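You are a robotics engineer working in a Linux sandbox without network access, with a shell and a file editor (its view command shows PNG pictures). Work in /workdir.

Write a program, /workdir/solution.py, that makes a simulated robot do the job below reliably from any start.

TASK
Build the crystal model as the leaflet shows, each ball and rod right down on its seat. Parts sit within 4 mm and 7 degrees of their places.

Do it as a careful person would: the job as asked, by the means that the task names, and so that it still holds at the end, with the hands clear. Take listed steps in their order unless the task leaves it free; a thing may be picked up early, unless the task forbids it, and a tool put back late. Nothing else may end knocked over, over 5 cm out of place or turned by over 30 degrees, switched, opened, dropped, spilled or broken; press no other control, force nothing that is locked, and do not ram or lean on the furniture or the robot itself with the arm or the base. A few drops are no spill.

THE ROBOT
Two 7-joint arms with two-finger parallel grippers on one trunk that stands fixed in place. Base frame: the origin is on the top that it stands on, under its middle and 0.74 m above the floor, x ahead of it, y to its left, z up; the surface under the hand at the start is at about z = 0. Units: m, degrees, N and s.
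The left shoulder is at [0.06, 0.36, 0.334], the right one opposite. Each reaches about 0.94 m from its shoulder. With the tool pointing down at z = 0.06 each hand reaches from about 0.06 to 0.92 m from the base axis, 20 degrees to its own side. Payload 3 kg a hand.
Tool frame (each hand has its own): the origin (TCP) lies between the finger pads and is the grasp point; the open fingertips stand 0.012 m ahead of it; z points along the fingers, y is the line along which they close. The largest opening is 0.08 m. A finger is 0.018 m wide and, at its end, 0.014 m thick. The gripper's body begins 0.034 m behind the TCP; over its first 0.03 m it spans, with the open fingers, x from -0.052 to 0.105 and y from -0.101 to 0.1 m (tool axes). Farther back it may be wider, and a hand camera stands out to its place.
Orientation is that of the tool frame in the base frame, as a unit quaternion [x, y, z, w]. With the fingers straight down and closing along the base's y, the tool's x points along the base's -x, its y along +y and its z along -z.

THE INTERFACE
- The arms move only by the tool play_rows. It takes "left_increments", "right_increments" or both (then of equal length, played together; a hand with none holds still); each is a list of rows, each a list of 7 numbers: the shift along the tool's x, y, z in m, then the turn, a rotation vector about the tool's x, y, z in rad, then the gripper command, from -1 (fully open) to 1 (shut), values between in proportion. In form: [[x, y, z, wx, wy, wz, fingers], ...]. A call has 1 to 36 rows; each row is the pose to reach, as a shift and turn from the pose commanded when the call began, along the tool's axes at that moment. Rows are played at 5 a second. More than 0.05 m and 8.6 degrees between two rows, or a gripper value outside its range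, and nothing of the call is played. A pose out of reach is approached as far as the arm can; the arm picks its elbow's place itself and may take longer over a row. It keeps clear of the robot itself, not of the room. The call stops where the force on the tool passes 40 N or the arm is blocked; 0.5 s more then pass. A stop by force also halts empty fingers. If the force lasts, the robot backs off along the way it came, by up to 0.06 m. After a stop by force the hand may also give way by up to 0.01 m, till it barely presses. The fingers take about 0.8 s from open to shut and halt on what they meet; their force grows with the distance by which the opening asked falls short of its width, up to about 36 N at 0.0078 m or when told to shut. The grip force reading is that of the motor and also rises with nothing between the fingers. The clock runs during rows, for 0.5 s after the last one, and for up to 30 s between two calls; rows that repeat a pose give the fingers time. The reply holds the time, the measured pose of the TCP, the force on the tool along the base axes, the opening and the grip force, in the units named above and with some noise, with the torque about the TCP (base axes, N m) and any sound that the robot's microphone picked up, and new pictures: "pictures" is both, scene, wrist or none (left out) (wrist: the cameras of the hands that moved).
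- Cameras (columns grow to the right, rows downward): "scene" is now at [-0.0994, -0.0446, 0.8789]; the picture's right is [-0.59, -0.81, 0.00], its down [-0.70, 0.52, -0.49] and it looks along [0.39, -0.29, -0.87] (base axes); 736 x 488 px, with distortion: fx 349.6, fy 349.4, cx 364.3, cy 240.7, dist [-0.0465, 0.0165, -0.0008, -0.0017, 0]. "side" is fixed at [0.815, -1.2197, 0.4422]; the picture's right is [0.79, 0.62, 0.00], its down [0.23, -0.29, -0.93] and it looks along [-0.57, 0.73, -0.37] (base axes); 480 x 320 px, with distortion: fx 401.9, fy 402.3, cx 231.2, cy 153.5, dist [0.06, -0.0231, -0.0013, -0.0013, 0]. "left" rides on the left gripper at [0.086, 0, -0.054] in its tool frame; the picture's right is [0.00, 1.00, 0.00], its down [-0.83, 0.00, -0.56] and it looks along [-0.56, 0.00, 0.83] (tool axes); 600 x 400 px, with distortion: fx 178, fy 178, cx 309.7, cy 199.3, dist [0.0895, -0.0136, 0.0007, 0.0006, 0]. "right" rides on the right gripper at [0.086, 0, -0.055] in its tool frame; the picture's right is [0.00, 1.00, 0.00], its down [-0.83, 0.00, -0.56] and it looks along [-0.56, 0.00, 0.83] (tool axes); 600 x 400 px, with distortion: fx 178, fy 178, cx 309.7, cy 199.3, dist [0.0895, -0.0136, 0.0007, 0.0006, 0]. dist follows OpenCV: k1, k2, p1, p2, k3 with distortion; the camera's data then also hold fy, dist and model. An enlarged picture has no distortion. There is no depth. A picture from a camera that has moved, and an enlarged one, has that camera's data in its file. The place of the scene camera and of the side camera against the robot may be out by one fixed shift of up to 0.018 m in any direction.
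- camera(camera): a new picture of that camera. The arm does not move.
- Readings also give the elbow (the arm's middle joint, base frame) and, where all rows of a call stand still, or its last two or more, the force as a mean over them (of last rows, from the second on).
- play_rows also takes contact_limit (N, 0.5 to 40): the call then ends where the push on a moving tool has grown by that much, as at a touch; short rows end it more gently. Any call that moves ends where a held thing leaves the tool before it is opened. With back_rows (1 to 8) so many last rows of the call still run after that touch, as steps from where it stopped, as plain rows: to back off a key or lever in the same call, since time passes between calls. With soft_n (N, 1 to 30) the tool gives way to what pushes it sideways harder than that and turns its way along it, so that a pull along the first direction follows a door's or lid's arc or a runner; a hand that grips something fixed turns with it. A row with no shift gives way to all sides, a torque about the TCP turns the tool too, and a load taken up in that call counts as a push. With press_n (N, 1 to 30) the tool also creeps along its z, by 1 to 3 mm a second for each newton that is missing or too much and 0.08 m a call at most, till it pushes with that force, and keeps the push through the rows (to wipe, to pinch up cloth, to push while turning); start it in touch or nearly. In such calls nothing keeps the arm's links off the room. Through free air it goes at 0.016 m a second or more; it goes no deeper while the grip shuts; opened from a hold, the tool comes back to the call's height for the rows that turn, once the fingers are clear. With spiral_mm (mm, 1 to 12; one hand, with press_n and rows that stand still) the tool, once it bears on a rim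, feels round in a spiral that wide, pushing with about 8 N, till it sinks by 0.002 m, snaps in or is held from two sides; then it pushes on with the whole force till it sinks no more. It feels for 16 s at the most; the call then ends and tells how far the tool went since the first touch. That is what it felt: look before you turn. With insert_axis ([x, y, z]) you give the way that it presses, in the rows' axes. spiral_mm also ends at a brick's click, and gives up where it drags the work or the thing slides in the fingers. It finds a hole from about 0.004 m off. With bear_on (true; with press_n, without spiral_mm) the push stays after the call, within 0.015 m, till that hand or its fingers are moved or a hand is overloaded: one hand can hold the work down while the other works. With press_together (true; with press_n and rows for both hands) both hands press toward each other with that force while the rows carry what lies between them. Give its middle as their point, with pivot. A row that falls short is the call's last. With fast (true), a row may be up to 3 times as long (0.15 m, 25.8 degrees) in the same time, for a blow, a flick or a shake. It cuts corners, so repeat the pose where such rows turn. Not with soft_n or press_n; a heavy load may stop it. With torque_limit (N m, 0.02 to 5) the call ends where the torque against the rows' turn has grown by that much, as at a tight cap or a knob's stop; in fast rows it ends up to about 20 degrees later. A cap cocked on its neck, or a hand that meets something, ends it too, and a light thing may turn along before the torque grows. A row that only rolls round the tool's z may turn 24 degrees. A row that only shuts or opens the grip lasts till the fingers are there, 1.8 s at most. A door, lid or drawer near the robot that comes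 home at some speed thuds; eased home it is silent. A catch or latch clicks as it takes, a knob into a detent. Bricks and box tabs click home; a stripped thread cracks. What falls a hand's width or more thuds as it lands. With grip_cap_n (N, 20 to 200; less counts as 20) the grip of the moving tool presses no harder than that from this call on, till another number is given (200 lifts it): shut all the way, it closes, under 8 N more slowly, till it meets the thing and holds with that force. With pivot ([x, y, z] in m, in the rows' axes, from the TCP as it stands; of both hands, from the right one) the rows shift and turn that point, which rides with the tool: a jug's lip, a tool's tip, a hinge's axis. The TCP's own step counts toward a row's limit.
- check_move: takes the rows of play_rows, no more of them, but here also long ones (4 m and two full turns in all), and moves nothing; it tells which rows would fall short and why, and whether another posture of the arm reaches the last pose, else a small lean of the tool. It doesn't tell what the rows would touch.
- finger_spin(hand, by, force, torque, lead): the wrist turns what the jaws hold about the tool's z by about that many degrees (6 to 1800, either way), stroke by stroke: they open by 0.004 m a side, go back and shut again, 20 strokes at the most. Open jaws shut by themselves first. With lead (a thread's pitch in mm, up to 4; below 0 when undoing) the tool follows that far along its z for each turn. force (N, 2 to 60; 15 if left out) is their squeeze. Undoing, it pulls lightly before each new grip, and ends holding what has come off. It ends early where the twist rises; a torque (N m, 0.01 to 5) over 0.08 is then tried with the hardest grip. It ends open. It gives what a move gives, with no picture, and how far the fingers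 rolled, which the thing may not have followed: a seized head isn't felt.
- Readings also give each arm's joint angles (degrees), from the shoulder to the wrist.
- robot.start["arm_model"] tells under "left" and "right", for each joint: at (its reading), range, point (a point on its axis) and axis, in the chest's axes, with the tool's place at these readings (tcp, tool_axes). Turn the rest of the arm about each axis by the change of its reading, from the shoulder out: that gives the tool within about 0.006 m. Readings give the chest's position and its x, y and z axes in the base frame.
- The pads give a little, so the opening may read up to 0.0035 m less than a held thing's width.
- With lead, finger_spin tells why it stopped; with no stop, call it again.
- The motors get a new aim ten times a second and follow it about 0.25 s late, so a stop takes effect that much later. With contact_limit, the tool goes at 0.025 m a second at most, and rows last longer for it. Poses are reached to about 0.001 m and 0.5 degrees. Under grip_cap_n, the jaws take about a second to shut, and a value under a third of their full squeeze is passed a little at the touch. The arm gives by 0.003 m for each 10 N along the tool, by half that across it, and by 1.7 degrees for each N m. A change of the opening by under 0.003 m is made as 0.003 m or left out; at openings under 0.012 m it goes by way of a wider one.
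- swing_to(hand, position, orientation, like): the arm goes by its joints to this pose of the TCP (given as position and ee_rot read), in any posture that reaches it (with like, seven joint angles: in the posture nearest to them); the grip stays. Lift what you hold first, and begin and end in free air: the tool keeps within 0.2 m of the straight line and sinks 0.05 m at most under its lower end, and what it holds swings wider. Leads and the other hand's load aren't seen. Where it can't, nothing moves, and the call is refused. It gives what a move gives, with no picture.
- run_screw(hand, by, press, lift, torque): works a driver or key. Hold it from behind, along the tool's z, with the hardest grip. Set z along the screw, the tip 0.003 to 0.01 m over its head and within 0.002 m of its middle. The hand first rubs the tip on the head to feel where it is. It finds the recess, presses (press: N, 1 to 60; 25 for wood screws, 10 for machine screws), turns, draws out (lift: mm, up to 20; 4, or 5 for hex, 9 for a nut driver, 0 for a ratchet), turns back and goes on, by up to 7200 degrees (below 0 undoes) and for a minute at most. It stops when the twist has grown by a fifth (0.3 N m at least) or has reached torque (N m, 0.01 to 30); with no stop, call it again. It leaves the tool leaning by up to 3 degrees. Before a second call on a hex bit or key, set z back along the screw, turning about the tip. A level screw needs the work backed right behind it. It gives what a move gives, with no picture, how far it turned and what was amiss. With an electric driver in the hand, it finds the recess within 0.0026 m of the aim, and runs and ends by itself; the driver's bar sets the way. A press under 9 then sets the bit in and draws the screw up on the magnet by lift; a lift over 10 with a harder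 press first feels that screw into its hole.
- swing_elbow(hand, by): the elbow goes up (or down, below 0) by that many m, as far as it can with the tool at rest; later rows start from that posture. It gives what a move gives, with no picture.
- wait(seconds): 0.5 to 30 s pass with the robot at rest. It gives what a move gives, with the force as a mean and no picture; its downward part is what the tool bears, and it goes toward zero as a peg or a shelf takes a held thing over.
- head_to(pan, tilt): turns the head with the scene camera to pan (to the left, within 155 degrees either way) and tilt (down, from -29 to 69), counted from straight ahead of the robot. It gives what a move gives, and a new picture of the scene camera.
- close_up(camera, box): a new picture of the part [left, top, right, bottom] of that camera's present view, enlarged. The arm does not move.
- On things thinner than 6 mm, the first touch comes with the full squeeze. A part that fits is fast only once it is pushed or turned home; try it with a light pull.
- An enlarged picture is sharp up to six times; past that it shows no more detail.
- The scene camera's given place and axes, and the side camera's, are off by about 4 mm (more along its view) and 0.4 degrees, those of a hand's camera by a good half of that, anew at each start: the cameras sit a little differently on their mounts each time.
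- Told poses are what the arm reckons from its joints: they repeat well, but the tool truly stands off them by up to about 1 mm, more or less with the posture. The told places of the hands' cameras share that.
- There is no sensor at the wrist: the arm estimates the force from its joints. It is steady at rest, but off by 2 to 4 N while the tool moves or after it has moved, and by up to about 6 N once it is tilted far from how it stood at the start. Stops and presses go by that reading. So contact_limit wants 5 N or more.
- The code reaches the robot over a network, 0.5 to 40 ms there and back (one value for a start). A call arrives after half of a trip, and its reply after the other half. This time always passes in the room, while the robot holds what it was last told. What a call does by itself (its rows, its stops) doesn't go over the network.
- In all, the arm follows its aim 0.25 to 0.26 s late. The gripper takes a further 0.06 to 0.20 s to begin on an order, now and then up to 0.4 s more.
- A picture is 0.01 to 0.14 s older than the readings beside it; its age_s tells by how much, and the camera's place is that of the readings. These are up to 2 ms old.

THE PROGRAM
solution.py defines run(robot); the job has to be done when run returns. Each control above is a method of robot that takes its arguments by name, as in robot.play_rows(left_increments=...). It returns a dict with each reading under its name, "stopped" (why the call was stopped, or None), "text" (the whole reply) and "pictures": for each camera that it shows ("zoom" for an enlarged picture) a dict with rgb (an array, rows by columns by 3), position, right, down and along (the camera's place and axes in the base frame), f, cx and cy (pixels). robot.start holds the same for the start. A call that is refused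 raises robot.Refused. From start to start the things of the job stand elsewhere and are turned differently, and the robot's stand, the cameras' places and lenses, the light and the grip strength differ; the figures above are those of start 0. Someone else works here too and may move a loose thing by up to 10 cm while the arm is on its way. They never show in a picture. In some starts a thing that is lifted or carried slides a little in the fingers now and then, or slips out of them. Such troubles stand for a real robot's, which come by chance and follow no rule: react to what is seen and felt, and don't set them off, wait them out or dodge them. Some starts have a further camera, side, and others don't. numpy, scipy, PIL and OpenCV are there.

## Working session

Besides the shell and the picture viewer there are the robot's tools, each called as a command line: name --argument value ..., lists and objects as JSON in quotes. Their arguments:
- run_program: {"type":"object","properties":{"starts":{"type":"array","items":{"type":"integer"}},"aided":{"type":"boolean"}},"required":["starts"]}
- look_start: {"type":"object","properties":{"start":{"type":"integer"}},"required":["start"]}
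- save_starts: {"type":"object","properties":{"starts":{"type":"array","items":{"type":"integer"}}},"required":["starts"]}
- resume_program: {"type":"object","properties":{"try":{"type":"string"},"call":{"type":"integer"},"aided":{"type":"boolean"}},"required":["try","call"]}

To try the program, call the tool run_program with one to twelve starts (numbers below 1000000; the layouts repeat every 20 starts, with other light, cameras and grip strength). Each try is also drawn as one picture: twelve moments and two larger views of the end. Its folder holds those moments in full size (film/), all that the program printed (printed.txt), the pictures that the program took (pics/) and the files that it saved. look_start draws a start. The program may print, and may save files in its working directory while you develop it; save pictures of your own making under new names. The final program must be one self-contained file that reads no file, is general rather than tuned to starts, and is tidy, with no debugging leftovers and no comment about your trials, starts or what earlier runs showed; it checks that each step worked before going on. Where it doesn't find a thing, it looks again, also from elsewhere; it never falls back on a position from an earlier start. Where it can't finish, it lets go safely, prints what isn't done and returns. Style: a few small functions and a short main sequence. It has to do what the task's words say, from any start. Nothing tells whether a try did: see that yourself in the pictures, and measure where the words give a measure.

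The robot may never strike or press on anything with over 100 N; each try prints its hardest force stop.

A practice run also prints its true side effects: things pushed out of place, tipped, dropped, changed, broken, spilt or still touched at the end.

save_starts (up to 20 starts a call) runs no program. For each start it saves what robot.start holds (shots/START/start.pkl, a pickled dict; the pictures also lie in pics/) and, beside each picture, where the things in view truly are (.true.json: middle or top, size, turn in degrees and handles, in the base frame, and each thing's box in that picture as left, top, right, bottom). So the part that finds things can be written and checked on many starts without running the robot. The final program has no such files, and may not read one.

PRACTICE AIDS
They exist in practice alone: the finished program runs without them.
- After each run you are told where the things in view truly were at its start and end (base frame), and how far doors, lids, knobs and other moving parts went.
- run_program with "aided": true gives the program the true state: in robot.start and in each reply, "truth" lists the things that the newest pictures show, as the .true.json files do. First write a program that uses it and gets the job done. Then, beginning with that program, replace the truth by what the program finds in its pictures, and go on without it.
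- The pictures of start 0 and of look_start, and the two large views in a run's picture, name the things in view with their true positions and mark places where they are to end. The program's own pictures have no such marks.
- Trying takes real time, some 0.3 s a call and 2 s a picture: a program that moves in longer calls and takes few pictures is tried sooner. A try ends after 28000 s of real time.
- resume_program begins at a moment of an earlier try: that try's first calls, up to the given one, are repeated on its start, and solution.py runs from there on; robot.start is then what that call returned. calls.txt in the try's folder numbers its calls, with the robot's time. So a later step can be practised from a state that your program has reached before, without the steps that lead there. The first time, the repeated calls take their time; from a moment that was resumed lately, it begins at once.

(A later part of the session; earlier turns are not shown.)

```bash
cd /workdir; cat src/c_find.py src/d_arm.py src/e_plan.py
```

```text
# ---------------------------------------------------------------- finding things

AREA = np.array([[0.02, -1.16], [0.66, 0.1]])       # the part of the table that is searched
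CELL = 0.002


def ball_sights(view, colour):
    """The direction and angular radius of each round patch of that colour."""
    mask, sights = view.patches(colour), []
    for contour in cv2.findContours(mask, cv2.RETR_EXTERNAL, cv2.CHAIN_APPROX_NONE)[0]:
        area, rim = cv2.contourArea(contour), view.rays(contour[view.shows(contour, 1)].astype(float))
        if area < 50 or len(rim) < 20:
            continue
        filled = cv2.convexHull(contour) if colour == 'blue' else contour
        inside = cv2.distanceTransform(cv2.drawContours(0 * mask, [filled], 0, 1, -1), cv2.DIST_L2, 5)
        while inside.max() > max(4, 0.1 * np.sqrt(area)):
            _, size, _, peak = cv2.minMaxLoc(inside)
            cv2.circle(inside, peak, int(1.5 * size), 0, -1)
            way = view.rays(np.array([peak], float))[0]
            radius = np.percentile(angle(rim, way), 100 * min(0.7, 3 * size / len(rim)))
            for slack in (0.3, 0.2, 0.12, 0.08, 0.07, 0.07):
                near = np.abs(angle(rim, way) - radius) < slack * radius
                if near.sum() > 8:
                    plane = np.linalg.lstsq(rim[near], np.ones(near.sum()), rcond=None)[0]
                    way, radius = unit(plane), np.degrees(np.arccos(min(1 - 1e-9, 1 / norm(plane))))
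            sectors = np.unique(np.argmax(rim[near] @ spokes(way, 24).T, axis=1))
            if len(sectors) > 11 and all(angle(way, w) > 0.5 * r for w, r in sights):
                sights.append((way, 1.04 * radius + np.degrees(1 / view.f)))      # a ball's rim mirrors its surroundings
    return sights


def find_balls(views, kind):
    """Where balls of that kind's colour and size are, each seen in at least two views."""
    shape = SHAPES[kind]
    sights = [(v, way, shape.radius / np.sin(np.radians(radius)))
              for v in views for way, radius in ball_sights(v, shape.colour)]
    if not sights:
        return []
    eyes, ways, ranges = (np.array(column) for column in zip(*[(v.p, way, far) for v, way, far in sights]))
    guesses = []
    for i, j in itertools.combinations(range(len(sights)), 2):
        if norm(eyes[i] - eyes[j]) > 0.03 and angle(ways[i], ways[j]) > 6:
            s, t = np.linalg.lstsq(np.c_[ways[i], -ways[j]], eyes[j] - eyes[i], rcond=None)[0]
            p = (eyes[i] + s * ways[i] + eyes[j] + t * ways[j]) / 2
            misfit = np.hypot(norm(np.cross(p - eyes, ways)) / 0.004, (norm(p - eyes) / ranges - 1) / 0.11)
            if max(misfit[i], misfit[j]) < 1 and 0.005 < p[2] < 0.215:
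                guesses.append((np.maximum(1 - misfit ** 2, 0), p, [i, j]))
    found, free = [], np.ones(len(sights), bool)
    for votes, p, pair in sorted(guesses, key=lambda g: -g[0].sum()):
        if free[pair].all() and all(norm(p - t.p) > 1.5 * shape.radius for t in found):
            free &= votes == 0
            found.append(Thing(kind, p))
    return found


def shaft_contrast(views, scene, a, b):
    """How plainly both sides of a shaft show, for each pair of end points a and b."""
    points = a[:, None] + np.linspace(0.04, 0.96, 12)[:, None] * (b - a)[:, None]
    total, count = 0, 4
    for view in views:
        side = 0.005 * unit(np.cross((b - a)[:, None], points - view.p))
        left, right = view.project(points + side)[0], view.project(points - side)[0]
        seen = view.cover(scene)(None, points) & (norm(left[:, :1] - left[:, -1:]) > 2 * norm(left - right))
        plain = np.sqrt(view.contrast(left, unit(left - right)) * view.contrast(right, unit(left - right)))
        total, count = total + np.sum(seen * plain, axis=1), count + seen.sum(axis=1)
    return total / count


def aim_stem(thing, views, scene, ways):
    """Turn a rod about its origin to the one of these ways that the views bear out best; return how well."""
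    scene = [t for t in scene if t is not thing] + [Thing('red ball', thing.p)] * (thing.kind == 'stemmed ball')
    merit = np.mean([shaft_contrast(views, scene, thing.p + low * ways, thing.p + high * ways)
                     for low, high in thing.shape.stems], axis=0)
    thing.R = align(thing.axis, ways[merit.argmax()]) @ thing.R
    return merit.max()


def aim_bore(thing, views, scene, ways):
    """Turn a ball to the one of these ways in which the mouth of its bore shows best; return how well."""
    total, count, around = 0, 0.7, spokes(ways, 8)
    for view in views:
        cover = view.cover(scene)
        glow = view.log[..., 1 if thing.shape.colour == 'green' else 0] + 0.7 * view.tint(thing.shape.colour)
        facing = ways @ unit(view.p - thing.p)
        mouth = thing.p + 0.0158 * np.sign(facing)[:, None] * ways
        seen = np.clip((np.abs(facing) - 0.3) / 0.3, 0, 1) * cover(thing, mouth)
        inner, outer = (view.sample(glow, view.project(mouth[:, None] + r * around)[0]) for r in (0.0022, 0.0058))
        darker = np.clip(np.sort(outer - inner, axis=1)[:, :6], -0.5, 0.8).mean(axis=1)
        total, count = total + seen * darker, count + seen
    merit = total / count
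    thing.R = align(thing.axis, ways[merit.argmax()]) @ thing.R
    return merit.max()


def plan_edges(views, z, tone):
    """The edges of that tone as they lie in the level plane at height z: a map of capped gradients."""
    x, y = (np.arange(low, high, CELL) for low, high in AREA.T)
    grid = np.stack([*np.meshgrid(x, y), np.full((len(y), len(x)), z)], axis=-1)
    total, count = 0, 0.5
    for view in views:
        uv = view.project(grid)[0]
        plan = cv2.GaussianBlur(view.sample(view.tint(tone), uv), (0, 0), 0.8)
        slope = np.dstack(np.gradient(plan)[::-1])
        seen = view.shows(uv, 6)[..., None]
        total, count = total + seen * slope / (norm(slope)[..., None] + 0.03), count + seen
    return (total / count).astype('f4')


def square_guesses(edges, rectangles, count=3):
    """The best places and turns for nested rectangles (half length, half width, 1 if the tone lies inside else -1)."""
    half = int(max(np.hypot(x, y) for x, y, _ in rectangles) / CELL) + 2
    padded = cv2.copyMakeBorder(edges, half, half, half, half, cv2.BORDER_CONSTANT)
    best, yaws = np.zeros(edges.shape[:2]), np.zeros(edges.shape[:2])
    for yaw in np.arange(0, 90 if rectangles[0][0] == rectangles[0][1] else 180, 2.0):
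        template, R = np.zeros((2 * half + 1, 2 * half + 1, 2), 'f4'), turn('z', yaw)[:2, :2]
        for x, y, sign in rectangles:
            corners = np.array([(-x, -y), (x, -y), (x, y), (-x, y)]) @ R.T / CELL + half
            for a, b in zip(corners, np.roll(corners, -1, axis=0)):
                u, v = np.round(np.linspace(a, b, 200)).astype(int).T
                template[v, u] = sign * unit(b - a)[::-1] * [-1, 1]
        merit = cv2.matchTemplate(padded, template, cv2.TM_CCORR) / np.sum(template ** 2)
        best, yaws = np.maximum(best, merit), np.where(merit > best, yaw, yaws)
    for _ in range(count):
        _, _, _, (u, v) = cv2.minMaxLoc(best)
        yield AREA[0] + CELL * np.array([u, v]), yaws[v, u]
        cv2.circle(best, (u, v), 4, 0, -1)


def find_square(views, kind, scene, levels=(0.0,)):
    """Find the base, the rack, the tray or the frame with its origin near one of these levels; or None."""
    if kind == 'frame':
        rectangles, top, tone = [(0.074, 0.074, 1), (0.066, 0.066, -1)], 0.002, 'dark'
        slack = (0.004, 0.004, 0.0003), (0.05, 0.05, 2)
    else:
        rim, tone, _ = SHAPES[kind].marks[0]
        rectangles, top, slack = [(*rim[2, :2], 1)], rim[2, 2], ((0.004, 0.004, 0.0007), (0, 0, 2))
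    guesses = [Thing(kind, np.r_[xy, z], turn('z', (yaw + 90) % 180 - 90))
               for z in levels for xy, yaw in square_guesses(plan_edges(views, z + top, tone), rectangles)]
    shares = [fit([guess], views, scene, *slack, reach=0.005) for guess in guesses]
    return guesses[np.argmax(shares)] if max(shares) > 0.4 else None


# ---------------------------------------------------------------- the arm

SHOULDER = np.array([0.06, -0.36, 0.0])
DOWN = turn('y', 180)
WRIST = 0.207                   # from the TCP back to the wrist


class Trouble(Exception):
    """A step did not go as planned."""


def tool(yaw, tilt=0.0):
    """The fingers point down, then lean by tilt with the camera's side up."""
    return turn('z', yaw) @ DOWN @ turn('y', tilt)


def radius(p):
    return norm((p - SHOULDER)[..., :2])


def posture(p, R):
    """A pose as its distance and bearing from the arm's column, its yaw against that bearing, and its lean."""
    upright, bearing = R @ DOWN.T, heading(p - SHOULDER)
    yaw = heading(align(upright[:, 2], UP) @ upright[:, 0])
    lean = Rot.from_matrix(turn('z', -yaw) @ upright).as_rotvec()
    return np.r_[radius(p), bearing, (yaw - bearing + 135) % 360 - 135, lean]


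def sweep(start, goal, z):
    """Poses at height z from above one pose to above another, round the column and within the wrist's travel."""
    a, b = posture(*start), posture(*goal)
    least = min([0.29] + [radius(p - WRIST * R[:, 2]) for p, R in (start, goal)])
    count = int(max(norm(goal[0] - start[0]) / 0.03, abs(b[1] + b[2] - a[1] - a[2]) / 12, norm(b[3:] - a[3:]) / 0.2))
    poses = []
    for r, bearing, yaw, *lean in np.linspace(a, b, count + 2):
        R, out = turn('z', bearing + yaw) @ Rot.from_rotvec(lean).as_matrix() @ DOWN, turn('z', bearing)[:, 0]
        p = SHOULDER + r * out + z * UP
        poses.append((p + out * max(0.0, least - radius(p - WRIST * R[:, 2])), R))
    return poses


class Arm:
    """The right arm with its camera, and what it holds (in the tool's axes)."""

    def __init__(self, robot):
        self.robot, self.state = robot, robot.start
        self.opening, self.load, self.mount = 0.08, None, np.zeros(6)
        self.lens = robot.start['pictures'].get('right') or robot.camera(camera='right')['pictures']['right']
        eye = np.array(self.lens['position']), np.array([self.lens[k] for k in ('right', 'down', 'along')]).T
        self.eye = Thing('camera', *eye).seen_from(*self.pose)

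    @property
    def pose(self):
        return np.array(self.state['right_position']), Rot.from_quat(self.state['right_ee_rot']).as_matrix()

    @property
    def gap(self):
        return self.state['right_finger_gap']

    def held(self):
        return [self.load.moved(*self.pose)] if self.load else []

    def rows(self, poses):
        p0, R0 = self.pose
        fingers = float(np.clip(1 - self.opening / 0.04, -1, 1))
        return [[*((p - p0) @ R0).tolist(), *Rot.from_matrix(R0.T @ R).as_rotvec().tolist(), fingers] for p, R in poses]

    def play(self, poses, **limits):
        """One call; returns why it was stopped, if it was."""
        self.state = self.robot.play_rows(right_increments=self.rows(poses), **limits)
        if self.load and self.gap < 0.5 * self.load.shape.width:
            kind, self.load = self.load.kind, None
            raise Trouble(f'the {kind} slipped out of the fingers')
        return self.state['stopped']

    def follow(self, poses, step=0.04, **limits):
        """Go through the poses, by at most step a row, and come to rest; returns why it was stopped, if it was."""
        steps = []
        for (p0, R0), (p1, R1) in zip([self.pose] + poses, poses):
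            spin = Rot.from_matrix(R0.T @ R1).as_rotvec()
            n = int(max(norm(p1 - p0) / step, np.degrees(norm(spin)) / 7)) + 1
            steps += [(p0 + (p1 - p0) * k / n, R0 @ Rot.from_rotvec(spin * k / n).as_matrix()) for k in range(1, n + 1)]
        steps.append(steps[-1])
        while steps:
            turned = np.array([norm(row[3:6]) for row in self.rows(steps[:36])])
            count = int(np.argmax(np.r_[turned > 2.8, True]))
            if self.play(steps[:count], **limits):
                return self.state['stopped']
            if norm(self.pose[0] - steps[count - 1][0]) > 0.008:
                return 'out of reach'
            steps = steps[count:]
        return None

    def move(self, poses, step=0.04, **limits):
        stopped = self.follow(poses, step, **limits)
        if stopped:
            raise Trouble(f'a move was stopped: {stopped}')

    def reaches(self, poses):
        """Whether the arm can go through these poses from where it is."""
        keys = [poses[i] for i in np.unique(np.linspace(0, len(poses) - 1, 36).round().astype(int))]
        try:
            return 'every row is in reach' in self.robot.check_move(right_increments=self.rows(keys))['text']
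        except self.robot.Refused:
            return False

    def raise_elbow(self):
        """Bring the elbow back over the arm when it has drifted aside."""
        if abs(self.state['right_joint angles'][2]) > 40:
            try:
                self.state = self.robot.swing_elbow(hand='right', by=0.2)
            except self.robot.Refused:
                pass

    def grip(self, opening):
        self.opening = opening
        self.play([self.pose] * 2)

    def picture(self, box):
        p, R = self.pose
        fingers = [p + block(*corners) @ R.T for corners in hand_boxes(self.gap)[:5]]
        reply = self.robot.close_up(camera='right', box=[int(edge) for edge in box])
        return View(reply['pictures']['zoom'], self.mount, fingers)

    def look(self, points, margin=6):
        """An enlarged picture of the part of the camera's view that holds these points."""
        q = self.eye.moved(*self.pose).local(points)
        xy = np.clip(q[:, :2] / np.maximum(q[:, 2:], 0.01), -1.5, 1.5)
        squared, k = np.sum(xy ** 2, axis=1, keepdims=True), self.lens.get('dist', (0, 0))
        uv = self.lens['f'] * xy * (1 + k[0] * squared + k[1] * squared ** 2) + [self.lens['cx'], self.lens['cy']]
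        size = np.array(self.lens['rgb'].shape[1::-1])
        low, high = np.clip(uv.min(axis=0) - margin, 0, size), np.clip(uv.max(axis=0) + margin, 0, size)
        half = size * np.clip(np.max((high - low) / size), 1 / 6, 1) / 2
        middle = np.clip((low + high) / 2, half, size - half)
        return self.picture([*(middle - half), *(middle + half)])

    def viewpoint(self, target, yaw, tilt, distance):
        """The pose from which the camera has the target a little above the middle of its picture."""
        R = tool(yaw, tilt)
        return target - R @ (self.eye.p + distance * self.eye.R @ unit(np.array([0, -0.4, 1]))), R


# ---------------------------------------------------------------- choosing grips and ways

ROOM = 0.004                    # the least clearance at a grip or a seat
TILTS = (-65, -54, -44, -34, -26, -15, 0, 10, 18, 26, 34, 42, 48, 58, 70)
OPENING = {'green ball': 0.05, 'red ball': 0.048, 'stemmed ball': 0.048, 'centre rod': 0.024, 'corner rod': 0.024,
           'frame': 0.02}


def box_distance(points, box):
    return norm(np.maximum(np.maximum(box[0] - points, points - box[1]), 0))


def clearance(poses, gap, things, load=None):
    """For each pose, the room that the gripper and its load have among the things; flat tops count 2 mm more."""
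    P, R = (np.array(column, 'f4') for column in zip(*poses))
    spheres = np.vstack([t.beads() for t in things] + [[0, 0, -1, 0]]).astype('f4')
    spheres = spheres[box_distance(spheres[:, :3], (P.min(axis=0), P.max(axis=0))) < 0.33]
    local, boxes = (spheres[:, :3] - P[:, None]) @ R, hand_boxes(gap).astype('f4')
    room = [np.min(box_distance(local, box) - spheres[:, 3], axis=1, initial=1) for box in boxes]
    own = np.vstack([np.c_[block(*box), np.full(8, -0.002)] for box in boxes])
    if load:
        own = np.vstack([own, load.beads()])
        room += [np.min(norm(local - b[:3]) - spheres[:, 3], axis=1, initial=1) - b[3] for b in load.beads()[::2]]
    points = P[:, None] + own[:, :3] @ R.transpose(0, 2, 1)
    heights = [points[..., 2]] + [box_distance(t.local(points), t.shape.box) for t in things if t.shape.box is not None]
    return np.min(room + [np.min(height - own[:, 3], axis=1) for height in heights], axis=0)


def strain(p, R):
    """How awkward a pose is for the arm: 0 for an easy one, infinite beyond its travel."""
    wrist, yaw = radius(p - WRIST * R[:, 2]), posture(p, R)[2]
    if wrist < 0.262 or not -98 < yaw < 178:
        return np.inf
    return (max(0, 0.3 - wrist) / 0.03) ** 2 + (max(0, wrist - 0.68) / 0.05) ** 2 + (abs(yaw - 40) / 150) ** 4


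def rated(poses, gap, things):
    """The poses that the hand can be lowered into, each after its cost; the cheapest first."""
    costs = np.array([strain(*pose) for pose in poses])
    poses, costs = [pose for pose, cost in zip(poses, costs) if cost < np.inf], costs[costs < np.inf]
    if not poses:
        return []
    room = np.min([clearance([(p + lift * UP, R) for p, R in poses], gap, things) for lift in (0, 0.02, 0.05)], axis=0)
    costs = costs + 3 * (np.maximum(0.014 - room, 0) / 0.01) ** 2
    return [(costs[i], poses[i]) for i in np.argsort(costs) if room[i] >= ROOM]


def grips(part):
    """Poses in which the fingers can hold a part; they keep off its bore or lie flat on its shaft or bar."""
    if part.kind == 'frame':
        turns = [part.R @ turn('z', yaw) for yaw in (0, 90, 180, 270)]
        return [(part.p + R @ [0, side * 0.07, lift], R @ tool(0, tilt))
                for R in turns for side in (1, -1) for lift in (0.003, 0.0105) for tilt in (0, 15, 28)]
    lying = angle(part.axis, UP) > 10
    yaws = heading(part.axis) * lying + np.arange(0, 360, 180 if lying and part.shape.hold else 15)
    tilts = [tilt for tilt in TILTS if -30 < tilt < 50 or part.p[2] > 0.05]
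    turns = [R for R in (tool(yaw, tilt) for yaw in yaws for tilt in tilts) if abs(R[:, 1] @ part.axis) < 0.4]
    ends = (1, -1) if lying and part.shape.hold else (1,)
    depths = (0.003, 0.008) if part.p[2] < 0.05 else (0.003,)
    return [(part.at([0, 0, end * part.shape.hold]) - depth * R[:, 2], R)
            for R in turns for end in ends for depth in depths]


def in_hand(part, p, R):
    """The ways in which a part gripped in this pose may be taken, in the tool's axes: either end can be its top."""
    load = part.seen_from(p, R)
    flipped = Thing(load.kind, load.p, load.R @ turn('x', 180))
    if part.kind == 'stemmed ball':
        return [load]
    if part.shape.hold:
        return [load if load.p @ load.axis < 0 else flipped]
    return [t for t in (load, flipped) if t.axis[2] < 0.2]


def seat_pose(load, goal, R):
    """The pose of the hand, turned as little as can be from R, that has its load at the goal."""
    R = align(R @ load.axis, goal.axis) @ R
    if load.kind == 'frame':
        R = turn('z', (heading(goal.R[:, 0]) - heading(R @ load.R[:, 0]) + 45) % 90 - 45) @ R
    return goal.p - R @ load.p, R


def placings(load, goal, things):
    """The poses that put a load at its goal, each after its cost; the cheapest first."""
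    lean = align(DOWN @ load.axis, UP) @ DOWN
    poses = [seat_pose(load, goal, turn('z', yaw) @ lean) for yaw in range(0, 360, 90 if load.kind == 'frame' else 15)]
    tilt = angle(load.axis, -UP)
    sight = angle(load.axis, np.array([0.84, 0, -0.54]))       # how far from its axis the camera sees the load
    cost = (tilt / 60) ** 2 + 0.3 * (load.axis[0] < -0.1) + 3 * abs(load.axis[1])
    if load.shape.stems:
        cost += np.clip((38 - sight) / 8, 0, 2) ** 2
    return [(cost + c, pose) for c, pose in rated(poses, OPENING[load.kind], things)]


def transfers(parts, goal, things):
    """Plans (cost, part, grip, load, placing) to bring one of the parts to the goal; the cheapest first."""
    plans, known = [], {}
    for part in parts:
        others, tried = [t for t in things if t is not part], {}
        order = sum(30 * norm(part.p - t.p) for t in others if t.kind == 'frame' and 'stemmed' not in part.kind
                    and 'ball' in part.kind and t.p[2] < 0.1)       # balls beside the frame go first, to make room
        for cost, grip in rated(grips(part), OPENING[part.kind], others):
            for load in in_hand(part, *grip):
                key = tuple(np.round(np.r_[load.p / 0.003, load.axis / 0.08]))
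                tried[key] = tried.get(key, 0) + 1
                if tried[key] > 3 or len(tried) > 40:
                    continue
                if key not in known:
                    known[key] = placings(load, goal, others)[:4]
                shallow = 0.5 * (load.at([0, 0, load.shape.hold])[2] > 0.006)
                plans += [(cost + c + shallow + abs(posture(*grip)[2] - posture(*pose)[2]) / 400 + order,
                           part, grip, load, pose) for c, pose in known[key]]
    return sorted(plans, key=lambda plan: plan[0])


def route(start, goal, gap, things, load=None):
    """Poses that lead straight up from the start and across to above the goal, as low as leaves room."""
    lowest = max(start[0][2], goal[0][2])
    for z in np.arange(lowest, 0.42, 0.015) if lowest < 0.42 else [lowest]:
        across = sweep(start, goal, z)
        if clearance(across, gap, things, load).min() > 0.024:
            break
    return across[:1] + across
```

```bash
cd /workdir; cat src/f_job.py; cat dev/mk.sh dev/wrap.py; cat dev/ov.py
```

```text
# ---------------------------------------------------------------- the bench

WAYS = directions(3)


@dataclass
class Bench:
    """What is known of the table: the plates, the loose parts and the parts on their seats."""
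    arm: Arm
    plates: dict = field(default_factory=dict)
    loose: list = field(default_factory=list)
    built: dict = field(default_factory=dict)

    @property
    def things(self):
        return [*self.plates.values(), *self.built.values(), *self.loose]

    @property
    def model(self):
        return [self.plates['base'], *self.built.values()]

    def goal(self, seat):
        return Thing(seat.kind, self.plates['base'].at(seat.spot), self.plates['base'].R)

    def route(self, start, goal):
        return route(start, goal, max(self.arm.opening, self.arm.gap), self.things, self.arm.load)

    def travel(self, goal):
        """Go to above the goal."""
        self.arm.raise_elbow()
        self.arm.move(self.route(self.arm.pose, goal), 0.03 if self.arm.load else 0.045)


def overview(bench):
    """Pictures of the whole work area from above."""
    arm, views = bench.arm, []
    spots = [(0.31, -0.95), (0.37, -0.75), (0.31, -0.55), (0.37, -0.35), (0.31, -0.13)]
    for x, y in spots if arm.pose[0][1] < -0.55 else spots[::-1]:
        R = tool(0, 19)
        bench.travel((np.array([x, y, 0.45]) - R @ arm.eye.p, R))
        views += [arm.picture((170, 0, 430, 173)), arm.picture((170, 75, 430, 248))]
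    return views


def calibrate(bench, views):
    """Find how the camera sits on the hand, from views of the base from several sides."""
    arm, base = bench.arm, find_square(views, 'base', [])
    if not base:
        raise Trouble('the base was not found')
    close = []
    for yaw, tilt in ((45, 30), (-30, 42), (-95, 30), (130, 15)):
        p, R = arm.viewpoint(base.p, yaw, tilt, 0.4)
        way = bench.route(arm.pose, (p, R)) + [(p, R)] * 2
        if arm.reaches(way):
            arm.move(way)
            close.append(arm.look(base.at(base.shape.marks[0][0]), 10))
    for reach in (0.006, 0.002):
        fit([base], close + views, [base], (0.005, 0.005, 0.001), (0, 0, 2), reach, mount=arm.mount)


def identify(ball, views, scene):
    """Tell what part a coloured ball belongs to and how that lies; None if it is no part."""
    if ball.kind != 'centre rod' and aim_bore(ball, views, scene, WAYS[WAYS[:, 2] >= 0]) < 0.15:
        if ball.kind == 'red ball':
            ball.kind = 'stemmed ball'
    if ball.shape.stems:
        tips = ball.p[2] - ball.shape.foot * WAYS[:, 2]
        resting = (tips > -0.004) & (tips < 0.05) & (WAYS[:, 2] > -0.3)
        upright = WAYS[:, 2] == 1
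        standing = ball.p[2] > ball.shape.foot - 0.004
        aim_stem(ball, views, scene, WAYS[upright if standing else resting])
    elif angle(ball.axis, UP) < 12:
        ball.R = np.eye(3)
    share = fit([ball], views, scene, 0.003, 0 if ball.axis[2] > 0.999 else 4)
    return ball if share > 0.3 else None


def find_rods(bench, views, scene):
    """The corner rods that stand in the rack."""
    rack = bench.plates['rack']
    rods = [Thing('corner rod', rack.at((*at, RACK_TOP + 0.0495))) for at in RACK_HOLES]
    rods = [rod for rod in rods if all(norm((rod.p - t.p)[:2]) > 0.01 for t in scene if t.shape.stems)]
    return [rod for rod in rods if fit([rod], views, scene, (0.001, 0.001, 0.0005), 0, 0.002) > 0.45]


def leaflet_wall(tray):
    """The leaflet leans back behind the tray; this slab stands in front of wherever it may be."""
    R, foot = turn('y', 68), np.array([tray.at(tray.shape.marks[0][0])[:, 0].min() - 0.015, -0.75, 0])
    return Thing('leaflet', foot - R @ [0.14, 0, 0.1], R)


def take_stock(bench, views):
    """Work out from these views where everything is."""
    balls = [ball for kind in ('green ball', 'red ball', 'centre rod') for ball in find_balls(views, kind)]
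    plates = {kind: find_square(views, kind, balls) for kind in ('base', 'rack', 'tray')}
    for kind, plate in plates.items():
        if not plate:
            raise Trouble(f'the {kind} was not found')
    if 'base' in bench.plates:
        quarters = np.round((heading(bench.plates['base'].R[:, 0]) - heading(plates['base'].R[:, 0])) / 90)
        plates['base'].R = plates['base'].R @ turn('z', 90 * quarters)
    bench.plates = dict(plates, leaflet=leaflet_wall(plates['tray']))
    bench.built = {seat: bench.goal(seat) for seat in bench.built}
    balls = [b for b in balls if all(norm(b.p - t.p) > 0.02 for t in bench.built.values() if t.shape.radius)]
    scene = [*plates.values(), *bench.built.values(), *balls]
    bench.loose = [ball for ball in balls if identify(ball, views, scene)]
    bench.loose += find_rods(bench, views, scene)
    if not any(t.kind == 'frame' for t in bench.model + bench.arm.held()):
        bench.loose += filter(None, [find_square(views, 'frame', scene, [RAIL_TOP + 0.004])])


def survey(bench):
    views = overview(bench)
    if not bench.arm.mount.any():
        calibrate(bench, views)
    take_stock(bench, views)


# ---------------------------------------------------------------- taking and seating a part

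def extent(thing, margin=0.008):
    spheres = thing.beads()
    return block(np.min(spheres[:, :3] - spheres[:, 3:], axis=0) - margin,
                 np.max(spheres[:, :3] + spheres[:, 3:], axis=0) + margin)


def close_ups(arm, thing):
    """Enlarged pictures of a part: of its ball, its ends or its eyes."""
    if thing.kind == 'frame':
        spots = [((*at, 0), 0.035) for at in CORNERS]
    else:
        low, high = thing.shape.beads[:, 2].min(), thing.shape.beads[:, 2].max()
        spots = [((0, 0, z), 0.02) for z in ((low + 0.012, min(high, thing.shape.hold)) if high > low else (0,))]
    return [arm.look(thing.at(spot) + r * np.vstack([np.eye(3), -np.eye(3)])) for spot, r in spots]


def spot_part(bench, part):
    """Look again where a loose part lies."""
    before, level = part.copy(), part.axis[2] > 0.999 and part.kind != 'frame'
    share = fit([part], close_ups(bench.arm, part), bench.things, (0.002, 0.002, 0.0007), 0 if level else 2)
    if share < 0.35 or norm(part.p - before.p) > 0.007:
        raise Trouble(f'the {part.kind} is not where it was')


def spot_load(bench):
    """Look how the part lies in the fingers."""
    arm = bench.arm
    part, = arm.held()
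    views, scene = close_ups(arm, part), bench.things + [part]
    share = fit([part], views, scene, (0.002, 0.0007, 0.002), (1.5, 3, 1.5), axes=arm.pose[1])
    if share < 0.3:
        raise Trouble(f'the {part.kind} was not made out in the fingers')
    arm.load = part.seen_from(*arm.pose)


def spot_model(bench, seat):
    """Look again where the model stands, most closely at the seat."""
    arm, goal = bench.arm, bench.goal(seat)
    socket = goal.p - (goal.shape.foot - seat.depth) * UP
    views = [arm.look(extent(bench.plates['base'])), arm.look(socket + block([-0.03] * 3, [0.03, 0.03, 0.01]))]
    before = bench.plates['base'].copy()
    share = fit(bench.model, views, bench.things + arm.held(), (0.002, 0.002, 0.0007), (0, 0, 0.7))
    if share < 0.4 or norm(bench.plates['base'].p - before.p) > 0.006:
        raise Trouble('the base is not where it was')
    if goal.shape.stems or goal.shape.hold:
        fit(bench.model, views[1:], bench.things + arm.held(), (0.001, 0.001, 0), 0, 0.0015, near=socket)


def raised(pose, height):
    return pose[0] + height * UP, pose[1]


def take(bench, seat):
    """Pick up a part for that seat."""
    arm = bench.arm
    plans = transfers([t for t in bench.loose if t.kind == seat.kind], bench.goal(seat), bench.things)
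    for _, part, grip, load, placing in plans[:40]:
        above = raised(grip, max(extent(part, 0.035)[:, 2].max() - grip[0][2], 0.05))
        carry = route(above, raised(placing, seat.depth + 0.04), 0.04, [t for t in bench.things if t is not part], load)
        if arm.reaches(bench.route(arm.pose, above) + [grip] * 3 + carry + [placing] * 3):
            break
    else:
        raise Trouble(f'no {seat.kind} can be brought to its seat')
    arm.opening = OPENING[part.kind]
    bench.travel(above)
    arm.move([above])
    hand = Thing('hand', *grip).seen_from(part.p, part.R)
    spot_part(bench, part)
    hand = hand.moved(part.p, part.R)
    arm.move([raised((hand.p, hand.R), 0.025)], 0.02)
    arm.move([(hand.p, hand.R)], 0.005, contact_limit=10)
    arm.grip(0)
    if abs(arm.gap + 0.0015 - part.shape.width) > 0.003:
        raise Trouble(f'the fingers missed the {part.kind}')
    bench.loose.remove(part)
    arm.load = min(in_hand(part, *arm.pose), key=lambda t: angle(t.axis, load.axis))
    arm.load.p[1] *= part.kind == 'frame'
    arm.move([raised(arm.pose, 0.012), raised(arm.pose, 0.04)], 0.012)


def press_home(bench, seat, pose):
    """Lower the load onto its seat; returns how far short of it the load has stopped."""
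    arm = bench.arm
    for limit in (12, 25):
        arm.follow([raised(pose, seat.depth), raised(pose, -0.002)] if limit == 12 else [raised(pose, -0.002)], 0.004,
                   contact_limit=limit)
        short = arm.held()[0].p[2] - bench.goal(seat).p[2]
        if short < 0.002 or short > seat.depth - 0.001:
            break
    return short


def put(bench, seat):
    """Bring the load to its seat, let it go and see that it sits there."""
    arm = bench.arm
    options = placings(arm.load, bench.goal(seat), bench.things)
    for _, pose in sorted(options, key=lambda o: o[0] + abs(posture(*o[1])[2] - posture(*arm.pose)[2]) / 400)[:12]:
        if arm.reaches(bench.route(arm.pose, raised(pose, seat.depth + 0.04)) + [pose] * 3):
            break
    else:
        raise Trouble(f'the {seat.kind} cannot be brought to its seat as it is held')
    bench.travel(raised(pose, seat.depth + 0.04))
    side = 1
    for nudge in (0, 0.0015, -0.0015, 0.003, -0.003):
        for height in (0.012, 0.003):
            spot_load(bench)
            spot_model(bench, seat)
            p, R = seat_pose(arm.load, bench.goal(seat), pose[1])
            pose = p + side * nudge * unit(R @ arm.eye.p * [1, 1, 0]), R
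            arm.move([raised(pose, seat.depth + height + 0.005), raised(pose, seat.depth + height)], 0.015)
        short = press_home(bench, seat, pose)
        if short < 0.002:
            break
        if not nudge and short < seat.depth:
            side = -1
        arm.move([raised(arm.pose, 0.005), raised(pose, seat.depth + 0.02)], 0.01)
    else:
        raise Trouble(f'the {seat.kind} did not go onto its seat')
    arm.load = None
    arm.grip(OPENING[seat.kind])
    bench.built[seat] = part = bench.goal(seat)
    arm.move([raised(arm.pose, 0.01), raised(arm.pose, 0.06)], 0.015)
    share = fit([part], close_ups(arm, part), bench.things, (0.0005, 0.0005, 0.002), 1)
    if share < 0.35 or norm(part.p - bench.goal(seat).p) > 0.004:
        raise Trouble(f'the {seat.kind} does not sit on its seat')
    bench.built[seat] = bench.goal(seat)


def back_off(bench):
    arm = bench.arm
    if not arm.load:
        arm.grip(max(arm.gap + 0.008, 0.024))
    arm.follow([raised(arm.pose, 0.06)], 0.015)


def park_left_arm(robot):
    p, R = np.array(robot.start['left_position']), Rot.from_quat(robot.start['left_ee_rot']).as_matrix()
    way = (np.array([0.45, 0.3, 0.35]) - p) @ R
    n = int(norm(way) / 0.04) + 1
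    robot.play_rows(left_increments=[[*(way * k / n).tolist(), 0, 0, 0, -1] for k in range(1, n + 1)])


def run(robot):
    park_left_arm(robot)
    bench = Bench(Arm(robot))
    survey(bench)
    troubles = 0
    for step in LEAFLET:
        while troubles < 6 and (empty := [seat for seat in step if seat not in bench.built]):
            seat = min(empty, key=lambda seat: radius(bench.goal(seat).p))
            try:
                if not bench.arm.load:
                    take(bench, seat)
                put(bench, seat)
            except Trouble as trouble:
                print(trouble)
                troubles += 1
                back_off(bench)
                survey(bench)
    bench.arm.follow([raised(bench.arm.pose, 0.08)])
#!/bin/bash
cd /workdir; cat src/*.py > solution.py; [ "$1" = clean ] || cat dev/wrap.py >> solution.py; python3 -m py_compile solution.py && wc -l solution.py


# ================= development wrapper =================
import pickle as _pk, time as _tm, sys as _sys, os as _os, traceback as _tb
_LOGF=open('log.txt','w'); _REC=[]; _S={'n':0,'t':0,'truth':[],'fit':0}
def _log(*a):
    print(f"[{_S['n']:4d} {_S['t']:6.1f}]",*a,file=_LOGF); _LOGF.flush()
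def _mm(v): return '('+' '.join(f'{x*1e3:.1f}' for x in v)+')'
class _Robot:
    def __init__(s,r): s._r=r; s.start=r.start; s.Refused=r.Refused
    def __getattr__(s,name):
        f=getattr(s._r,name)
        def g(**k):
            _S['n']+=1
            try: r=f(**k)
            except s._r.Refused as e:
                _log('REFUSED',name,e); raise
            if 'clock' in r: _S['t']=r['clock']
            if r.get('truth'): _S['truth']=r['truth']
            extra=[l[:160] for l in r['text'].split('\n') if l and not l.startswith(('left_','right_','chest','head','clock','right joints allow','stopped in'))]
            if name in ('swing_elbow','swing_to') or name=='play_rows' and 'right_increments' in k:
                err=''
                if 'goal' in _S:
                    (p,R),ld=_S.pop('goal'); p1,R1=np.array(r['right_position']),Rot.from_quat(r['right_ee_rot']).as_matrix(); tip=ld.at([0,0,-ld.shape.foot]) if ld else np.zeros(3)
                    err='err '+_mm(p1-p)+(' tip '+_mm(p1+R1@tip-p-R@tip) if ld else '')
                _log('  play' if name=='play_rows' else '  '+name,len(k.get('right_increments',())),k.get('contact_limit',''),_mm(r['right_position']),err,'F',r['right_force'],'gap',r['right_finger_gap'],'q',np.round(r['right_joint angles']).astype(int),'elb',np.round(r['right_elbow'],2),(r['stopped'] or '')[:70],extra or '')
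            elif name=='check_move' and 'every row is in reach' not in r['text']: _log('  check',r['text'][:260].replace('\n',' '))
            elif name=='close_up': r['pictures']['zoom']['call']=_S['n']
            return r
        return g
_P0=Arm.play
def _play(s,poses,**k):
    _S['goal']=poses[-1],s.load; return _P0(s,poses,**k)
Arm.play=_play
_V0=View.__init__
def _vinit(s,picture,mount,fingers=()):
    _V0(s,picture,mount,fingers); s.meta={k:v for k,v in picture.items() if k!='rgb'}; s.mount=mount
View.__init__=_vinit
def _pack(t): return (t.kind,t.p.copy(),t.R.copy())
def _truth(t):
    key={'base':'base','frame':'frame','stemmed ball':'stemmed'}.get(t.kind,t.kind); c=t.at([0,0,{'base':.018,'stemmed ball':-.0415}.get(t.kind,0)])
    T=[x for x in _S['truth'] if key in x['name'] and (t.kind!='red ball' or 'stemmed' not in x['name']) and norm(np.array(x['centre'])-c)<.025]
    return f"true-est {_mm(np.array(T[0]['centre'])-c)} tilt {T[0]['tilt']}" if T else ''
_fit0=fit
def fit(things,views,scene,shift,twist,reach=0.003,axes=np.eye(3),mount=None,near=None):
    who=_sys._getframe(1).f_code.co_name; b=things[0].copy()
    rec=dict(who=who,n=_S['n'],things=[scene.index(t) if t in scene else _pack(t) for t in things],scene=[_pack(t) for t in scene],views=[(v.meta,v.fingers,v.mount.copy()) for v in views],args=(shift,twist,reach,axes,None,near))
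    s=_fit0(things,views,scene,shift,twist,reach,axes,mount,near); t=things[0]
    rec['after']=[_pack(x) for x in things]; rec['share']=s
    if who not in ('find_square','<listcomp>','find_rods','identify','find_lying'):
        _REC.append(rec); _log(f'#{len(_REC)-1}',who+'*'*(near is not None),t.kind,f'share {s:.2f} d',_mm((t.p-b.p)@axes),'rot',np.round(np.degrees(Rot.from_matrix(t.R@b.R.T).as_rotvec())@axes,1),f'tilt {angle(t.axis,UP):.1f}',_truth(t))
    return s
def _wrap(name,after=None):
    f=globals()[name]
    def g(*a,**k):
        t=_tm.process_time()
        try: r=f(*a,**k)
        except Trouble as e:
            _log('TROUBLE in',name,':',e); raise
        if after: after(a,r,_tm.process_time()-t)
        return r
    globals()[name]=g
def _stock(a,r,t):
    b=a[0]; _REC.append(dict(who='stock',n=_S['n'],views=[(v.meta,v.fingers,v.mount.copy()) for v in a[1]],scene=[_pack(x) for x in b.things],things=[],after=[]))
    _log(f'#{len(_REC)-1} STOCK cpu {t:.1f} mount',_mm(b.arm.mount),{k:sum(x.kind==k for x in b.loose) for k in OPENING},'built',len(b.built),[(x.kind,_mm(x.p),round(angle(x.axis,UP))) for x in b.loose if angle(x.axis,UP)>2])
_wrap('take_stock',_stock)
_wrap('take',lambda a,r,t:_log(f'TOOK {a[1].kind} cpu {t:.1f} posture',np.round(posture(*a[0].arm.pose),2),'load',_mm(a[0].arm.load.p)))
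_wrap('put',lambda a,r,t:_log(f'PUT {a[1].kind} {len(a[0].built)} cpu {t:.1f} posture',np.round(posture(*a[0].arm.pose),2)))
_wrap('press_home',lambda a,r,t:_log(f'  short {r*1e3:.1f}'))
_run0=run
def run(robot):
    np.set_printoptions(suppress=True,linewidth=200)
    try: _run0(_Robot(robot))
    except Exception:
        _log(_tb.format_exc()); raise
    finally: _pk.dump(_REC,open('rec.pkl','wb'))
# usage: ov.py RUN COLS WIDTH idx... [-g gain] : overlay of fits (after) on their views
import sys; sys.path.insert(0,'/workdir/dev')
from vis import *
def recs(run): return pickle.load(open(f'/workdir/runs/{run}/rec.pkl','rb'))
import os
def zooms(run): return sorted(glob.glob(f'/workdir/runs/{run}/pics/*_zoom.png'),key=lambda f:int(os.path.basename(f).split('_')[0]))
def views_of(run,r):
    out=[]
    for meta,fingers,mount in r['views']:
        f=zooms(run)[meta['k']] if 'k' in meta else zooms(run)[[int(l.split()[0]) for l in open(f'/workdir/runs/{run}/calls.txt') if 'close_up' in l].index(meta['call'])]
        rgb=cv2.imread(f)[...,::-1].copy()
        v=View(dict(meta,rgb=rgb),mount,fingers); v.rgb=rgb; out.append(v)
    return out
def scene_of(r,after=True):
    scene=[Thing(*x) for x in r['scene']]
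    things=[scene[t] if isinstance(t,int) else Thing(*t) for t in r['things']]
    if after:
        for t,a in zip(things,r['after']): t.p,t.R=a[1],a[2]
    return things,scene
if __name__=='__main__':
    a=sys.argv[1:]; gain=1; raw='-r' in a
    if raw: a.remove('-r')
    if '-g' in a: i=a.index('-g'); gain=float(a[i+1]); del a[i:i+2]
    run,cols,w=a[0],int(a[1]),int(a[2]); R=recs(run); ims=[]
    for s in a[3:]:
        i,_,sel=s.partition(':'); r=R[int(i)]; things,scene=scene_of(r); V=views_of(run,r)
        if sel: V=[V[int(k)] for k in sel.split(',')]
        for v in V:
            im=draw(v,[] if raw else (things or [t for t in scene if t.kind!='leaflet']),scene,gain=gain)
            cv2.putText(im,f"#{i} {r['who']}",(8,30),0,1,(0,255,255),2); ims.append(im)
    mont(ims,cols,w=w)
```

```bash
cd /workdir; ls; ls runs | tail -30; ls start0/pics; cat dev/vis.py; cat tmp/t8.py tmp/t11.py; ls sv/0 | head -50; ls shots | head -30
```

```text
__pycache__
dev
pics
runs
shots
solution.py
src
start0
sv
tmp
009_start5
010_start5
011_start0
011_start1
011_start2
011_start3
011_start4
011_start5
011_start6
011_start7
011_start8
011_start9
012_start10
012_start11
012_start12
012_start13
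012_start14
012_start15
012_start16
012_start17
012_start18
012_start19
013_start13
013_start5
014_start11
014_start17
014_start18
014_start5
014_start6
014_start7
000_left.json
000_left.png
000_right.json
000_right.png
000_scene.json
000_scene.png
000_side.json
000_side.png
import sys,pickle,glob,time,numpy as np,cv2,json
np.set_printoptions(precision=4,suppress=True,linewidth=170)
src=''.join(open(f).read() for f in sorted(glob.glob('/workdir/src/*.py')))
open('/workdir/tmp/sol.py','w').write(src)
sys.path.insert(0,'/workdir/tmp')
from sol import *
def load(d): return {n:(p,s) for n,p,s in pickle.load(open(d+'/log.pkl','rb'))}
def mkview(p,s,mount=np.zeros(6)):
    R=Rot.from_quat(s['right_ee_rot']).as_matrix(); P=np.array(s['right_position'])
    v=View(p,mount,[P+block(*b)@R.T for b in hand_boxes(s['right_finger_gap'])[:5]]); v.rgb=p['rgb']; return v
def draw(v,things,scene=None,sc=2,gain=1,color=(255,0,255),im=None):
    if im is None: im=cv2.resize(np.clip((v.root**2)[...,::-1]*gain,0,255).astype('u1'),None,fx=sc,fy=sc,interpolation=cv2.INTER_CUBIC)
    seen=v.cover(things if scene is None else scene)
    for t in things:
        for q in v.project(outline(v,t,seen)[:,:3])[0]: cv2.circle(im,tuple(np.round(((q+.5)*sc-.5)*16).astype(int)),12,color,-1,cv2.LINE_AA,4)
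    return im
def mont(ims,cols,out='/workdir/tmp/a.png',w=None):
    H,W=ims[0].shape[:2]
    if w: H=int(H*w/W); W=w
    ims=[cv2.resize(i,(W,H),interpolation=cv2.INTER_AREA) for i in ims]
    while len(ims)%cols: ims.append(ims[0]*0)
    cv2.imwrite(out,np.vstack([np.hstack(ims[r:r+cols]) for r in range(0,len(ims),cols)]))
def truth(k,name=None):
    T=pickle.load(open(f'/workdir/sv/{k}/log.pkl','rb'))[0][2]['truth']
    return [t for t in T if name is None or name in t['name']]
import sys; sys.path.insert(0,'dev')
from vis import *
MS=pickle.load(open('tmp/ms.pkl','rb'))
class A:
    def held(s): return []
for k in map(int,sys.argv[1:]):
    L=load(f'sv/{k}'); m=MS[k]
    views=[mkview(*L[n],m) for n in ('s0','s1','s2','o0','o1','w1')]
    b=Bench(A()); t=time.time(); take_stock(b,views)
    print(k,len(b.loose),[(x.kind,x.p,round(angle(x.axis,UP))) for x in b.loose if angle(x.axis,UP)>2],f'{time.time()-t:.1f}')
    for step in LEAFLET:
        for seat in sorted(step,key=lambda s:radius(b.goal(s).p)):
            t=time.time(); P=transfers([x for x in b.loose if x.kind==seat.kind],b.goal(seat),b.things)
            if not P: print('   NONE',seat); b.built[seat]=b.goal(seat); continue
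            c,part,g,ld,pl=P[0]; b.loose.remove(part)
            cl=clearance([g],OPENING[seat.kind],b.things)[0],clearance([pl],OPENING[seat.kind],b.things)[0]
            c-=sum(30*norm(part.p-x.p) for x in b.loose if x.kind=='frame')*(seat.kind in('green ball','red ball'))
            if c>3.5 or seat.kind=='frame' or '-v' in sys.argv or len(sys.argv)==2: print(f'   {seat.kind:13s} c={c:.1f} n={len(P)} pick',posture(*g)[:3].round(2),f'{angle(g[1][:,2],-UP)*np.sign(g[1][2,0]):.0f} put',posture(*pl)[:3].round(2),f'{angle(pl[1][:,2],-UP)*np.sign(pl[1][2,0]):.0f}',np.round(np.array(cl)*1e3),f'{time.time()-t:.1f}s')
            b.built[seat]=b.goal(seat)
import sys; sys.path.insert(0,'dev')
from vis import *
SC={**pickle.load(open('tmp/sc0.pkl','rb')),**pickle.load(open('tmp/sc1.pkl','rb'))}
def bench_of(k):
    T=[Thing(*x) for x in SC[k]]; b=Bench(None)
    b.plates={t.kind:t for t in T if t.shape.box is not None}; b.loose=[t for t in T if t.shape.box is None]; return b
if __name__=='__main__':
  for k in map(int,sys.argv[1:]):
    b=bench_of(k)
    for step in LEAFLET[:4]:
        for n,seat in enumerate(sorted(step,key=lambda s:radius(b.goal(s).p))):
            g=b.goal(seat); part=min([t for t in b.loose if t.kind==seat.kind],key=lambda t:norm(t.p-g.p)); b.loose.remove(part)
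            if n<2 and radius(g.p)<0.25:
                line=f'{k} {seat.kind} r={radius(g.p):.3f}'
                for rolls in ((0,),(-20,-10,0,10,20)):
                    C=[(yaw,tilt,roll) for yaw in range(-180,180,5) for tilt in range(-64,72,4) for roll in rolls]
                    dep=0.003 if seat.kind!='green ball' else 0.008
                    P=[(g.at([0,0,g.shape.hold])-dep*R[:,2],R) for R in (tool(y,t)@turn('x',r) for y,t,r in C)]
                    w=np.array([radius(p-WRIST*R[:,2]) for p,R in P]); yr=np.array([posture(*p)[2] for p in P])
                    for wl in (0.262,0.25):
                        I=np.where((w>wl)&(yr>-98)&(yr<178))[0]
                        room=np.concatenate([np.min([clearance([(P[i][0]+l*UP,P[i][1]) for i in J],OPENING[seat.kind],b.things) for l in (0,.02,.05)],axis=0) for J in np.array_split(I,len(I)//300+1)])
                        i=I[room.argmax()]; line+=f' | {room.max()*1e3:.0f}mm n={np.sum(room>.004)} y{yr[i]:.0f} t{C[i][1]} r{C[i][2]} w{w[i]:.3f}'
                print(line,flush=True)
            b.built[seat]=g
c0.png
c1.png
c2.png
calls.txt
f0.png
f1.png
f2.png
film
film.png
log.pkl
o0.png
o1.png
pics
printed.txt
s0.png
s1.png
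s2.png
solution.py
w0.png
w1.png
w2.png
0
1
10
11
12
13
14
15
16
17
18
19
2
3
4
5
6
7
8
9
```

View /workdir/start0/pics/000_scene.png

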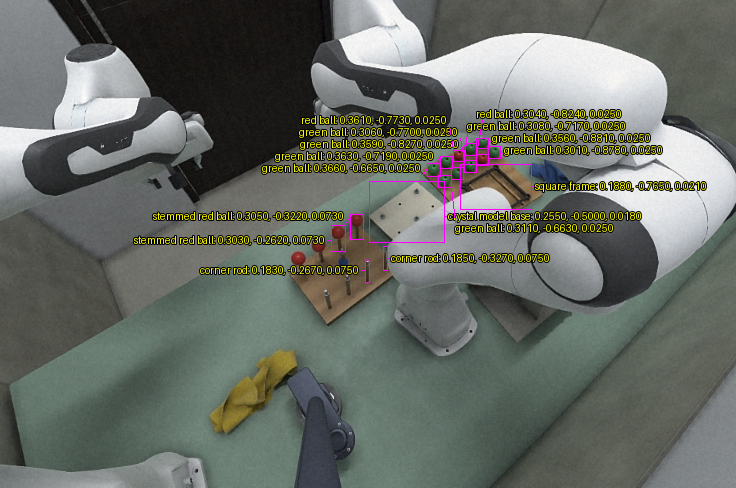

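```bash
cd /workdir; grep -E "^\[.*#(3[0-9]|11[0-9]) " runs/014_start11/log.txt | cut -c1-170; python3 dev/ov.py 014_start11 4 450 34 37 112 116; cat tmp/t9.py
```

```text
[ 131  163.3] #30 spot_load green ball share 0.91 d (0.3 -0.0 -0.4) rot [-0.2  0.2 -0.6] tilt 0.4 true-est (-0.3 -0.2 -1.6) tilt 1
[ 133  163.3] #31 spot_model base share 0.46 d (0.5 -0.7 0.9) rot [0.  0.  0.5] tilt 0.0 true-est (-1.3 1.0 -0.9) tilt 0
[ 138  169.6] #32 put green ball share 1.00 d (0.1 0.1 -0.5) rot [ 0.  -0.4  0.1] tilt 0.4 true-est (-1.7 -0.3 0.1) tilt 0
[ 143  174.8] #33 spot_part centre rod share 0.95 d (-1.3 -0.5 1.1) rot [0. 0. 0.] tilt 0.0 
[ 151  186.3] #34 spot_load centre rod share 0.68 d (0.6 0.3 14.3) rot [ -0.7 -14.2  -0.2] tilt 14.3 
[ 153  186.3] #35 spot_model base share 0.78 d (-0.3 0.8 0.4) rot [ 0.   0.  -0.4] tilt 0.0 true-est (-1.0 0.2 -1.3) tilt 0
[ 153  186.3] #36 spot_model* base share 0.81 d (0.3 0.0 0.0) rot [0. 0. 0.] tilt 0.0 true-est (-1.3 0.2 -1.3) tilt 0
[ 156  188.2] #37 spot_load centre rod share 0.54 d (-4.4 0.4 6.4) rot [ 0.1  2.3 -0.8] tilt 2.2 
[ 158  188.2] #38 spot_model base share 0.82 d (0.0 -0.5 -0.7) rot [ 0.  0. -0.] tilt 0.0 true-est (-1.4 0.7 -0.6) tilt 0
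[ 158  188.2] #39 spot_model* base share 0.61 d (-0.1 0.2 0.0) rot [0. 0. 0.] tilt 0.0 true-est (-1.3 0.5 -0.6) tilt 0
[ 381  402.6] #110 put stemmed ball share 0.96 d (0.6 0.4 -0.2) rot [-0.2  0.1 -0.3] tilt 0.2 true-est (-1.0 -0.3 -1.3) tilt 0
[ 386  407.0] #111 spot_part corner rod share 0.82 d (0.2 -0.2 0.3) rot [0. 0. 0.] tilt 0.0 true-est (-2.0 -0.1 0.3) tilt 0
[ 394  415.6] #112 spot_load corner rod share 0.42 d (6.9 0.9 2.6) rot [-0.  -0.  -0.5] tilt 0.3 
[ 396  415.6] #113 spot_model base share 0.67 d (1.1 -0.1 -0.8) rot [ 0.   0.  -0.3] tilt 0.0 true-est (-1.6 0.9 -0.2) tilt 0
[ 396  415.6] #114 spot_model* base share 0.92 d (0.3 -0.3 0.0) rot [0. 0. 0.] tilt 0.0 true-est (-1.9 1.1 -0.2) tilt 0
[ 413  438.1] #115 STOCK cpu 8.0 mount (1.0 -0.8 -3.7 0.6 0.8 1.4) {'green ball': 3, 'red ball': 1, 'stemmed ball': 0, 'centre rod': 1, 'corner rod': 3, 'frame': 1} built
[ 417  451.3] #116 spot_load corner rod share 0.17 d (1.0 0.0 2.2) rot [ 0.1 -1.4 -0. ] tilt 1.1 
[ 433  469.7] #117 STOCK cpu 8.8 mount (1.0 -0.8 -3.7 0.6 0.8 1.4) {'green ball': 3, 'red ball': 1, 'stemmed ball': 0, 'centre rod': 1, 'corner rod': 3, 'frame': 1} built
[ 437  483.3] #118 spot_load corner rod share 0.73 d (-4.9 -0.9 -1.9) rot [-0.2  4.9 -0.4] tilt 4.7 
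[ 439  483.3] #119 spot_model base share 0.74 d (-0.2 -0.4 1.1) rot [0. 0. 0.] tilt 0.0 true-est (-1.5 1.2 -0.1) tilt 0
import sys,re; sys.path.insert(0,'dev')
from ov import *
import sol
def truths(run):
    out={}
    for l in open(f'runs/{run}/log.txt'):
        m=re.search(r'#(\d+) .*true-est \((.*?)\) tilt (\d+)',l)
        if m: out[int(m[1])]=np.array(m[2].split(),float)/1e3,int(m[3])
    return out
def cen(t): return t.at([0,0,{'base':.018,'stemmed ball':-.0415}.get(t.kind,0)])
if __name__=='__main__':
  for run in sys.argv[2:]:
    R=recs(run); T=truths(run)
    for i,r in enumerate(R):
        if r['who']!=sys.argv[1] or i not in T: continue
        after,_=scene_of(r); true=cen(after[0])+T[i][0]; V=views_of(run,r); line=f'{i:3d} {after[0].kind:12s} before {(true-cen(scene_of(r,False)[0][0]))*1e3}'
        for g in (0,0.0002):
            sol.GROW=g; things,scene=scene_of(r,False); s=fit(things,V,scene,*r['args']); e=(true-cen(things[0]))*1e3
            line+=f' | {e.round(1)} tilt {angle(things[0].axis,UP):.1f}/{T[i][1]}'
        print(line,(sol.LAST*1e3).round(2)[[0,1,5,6]])
```

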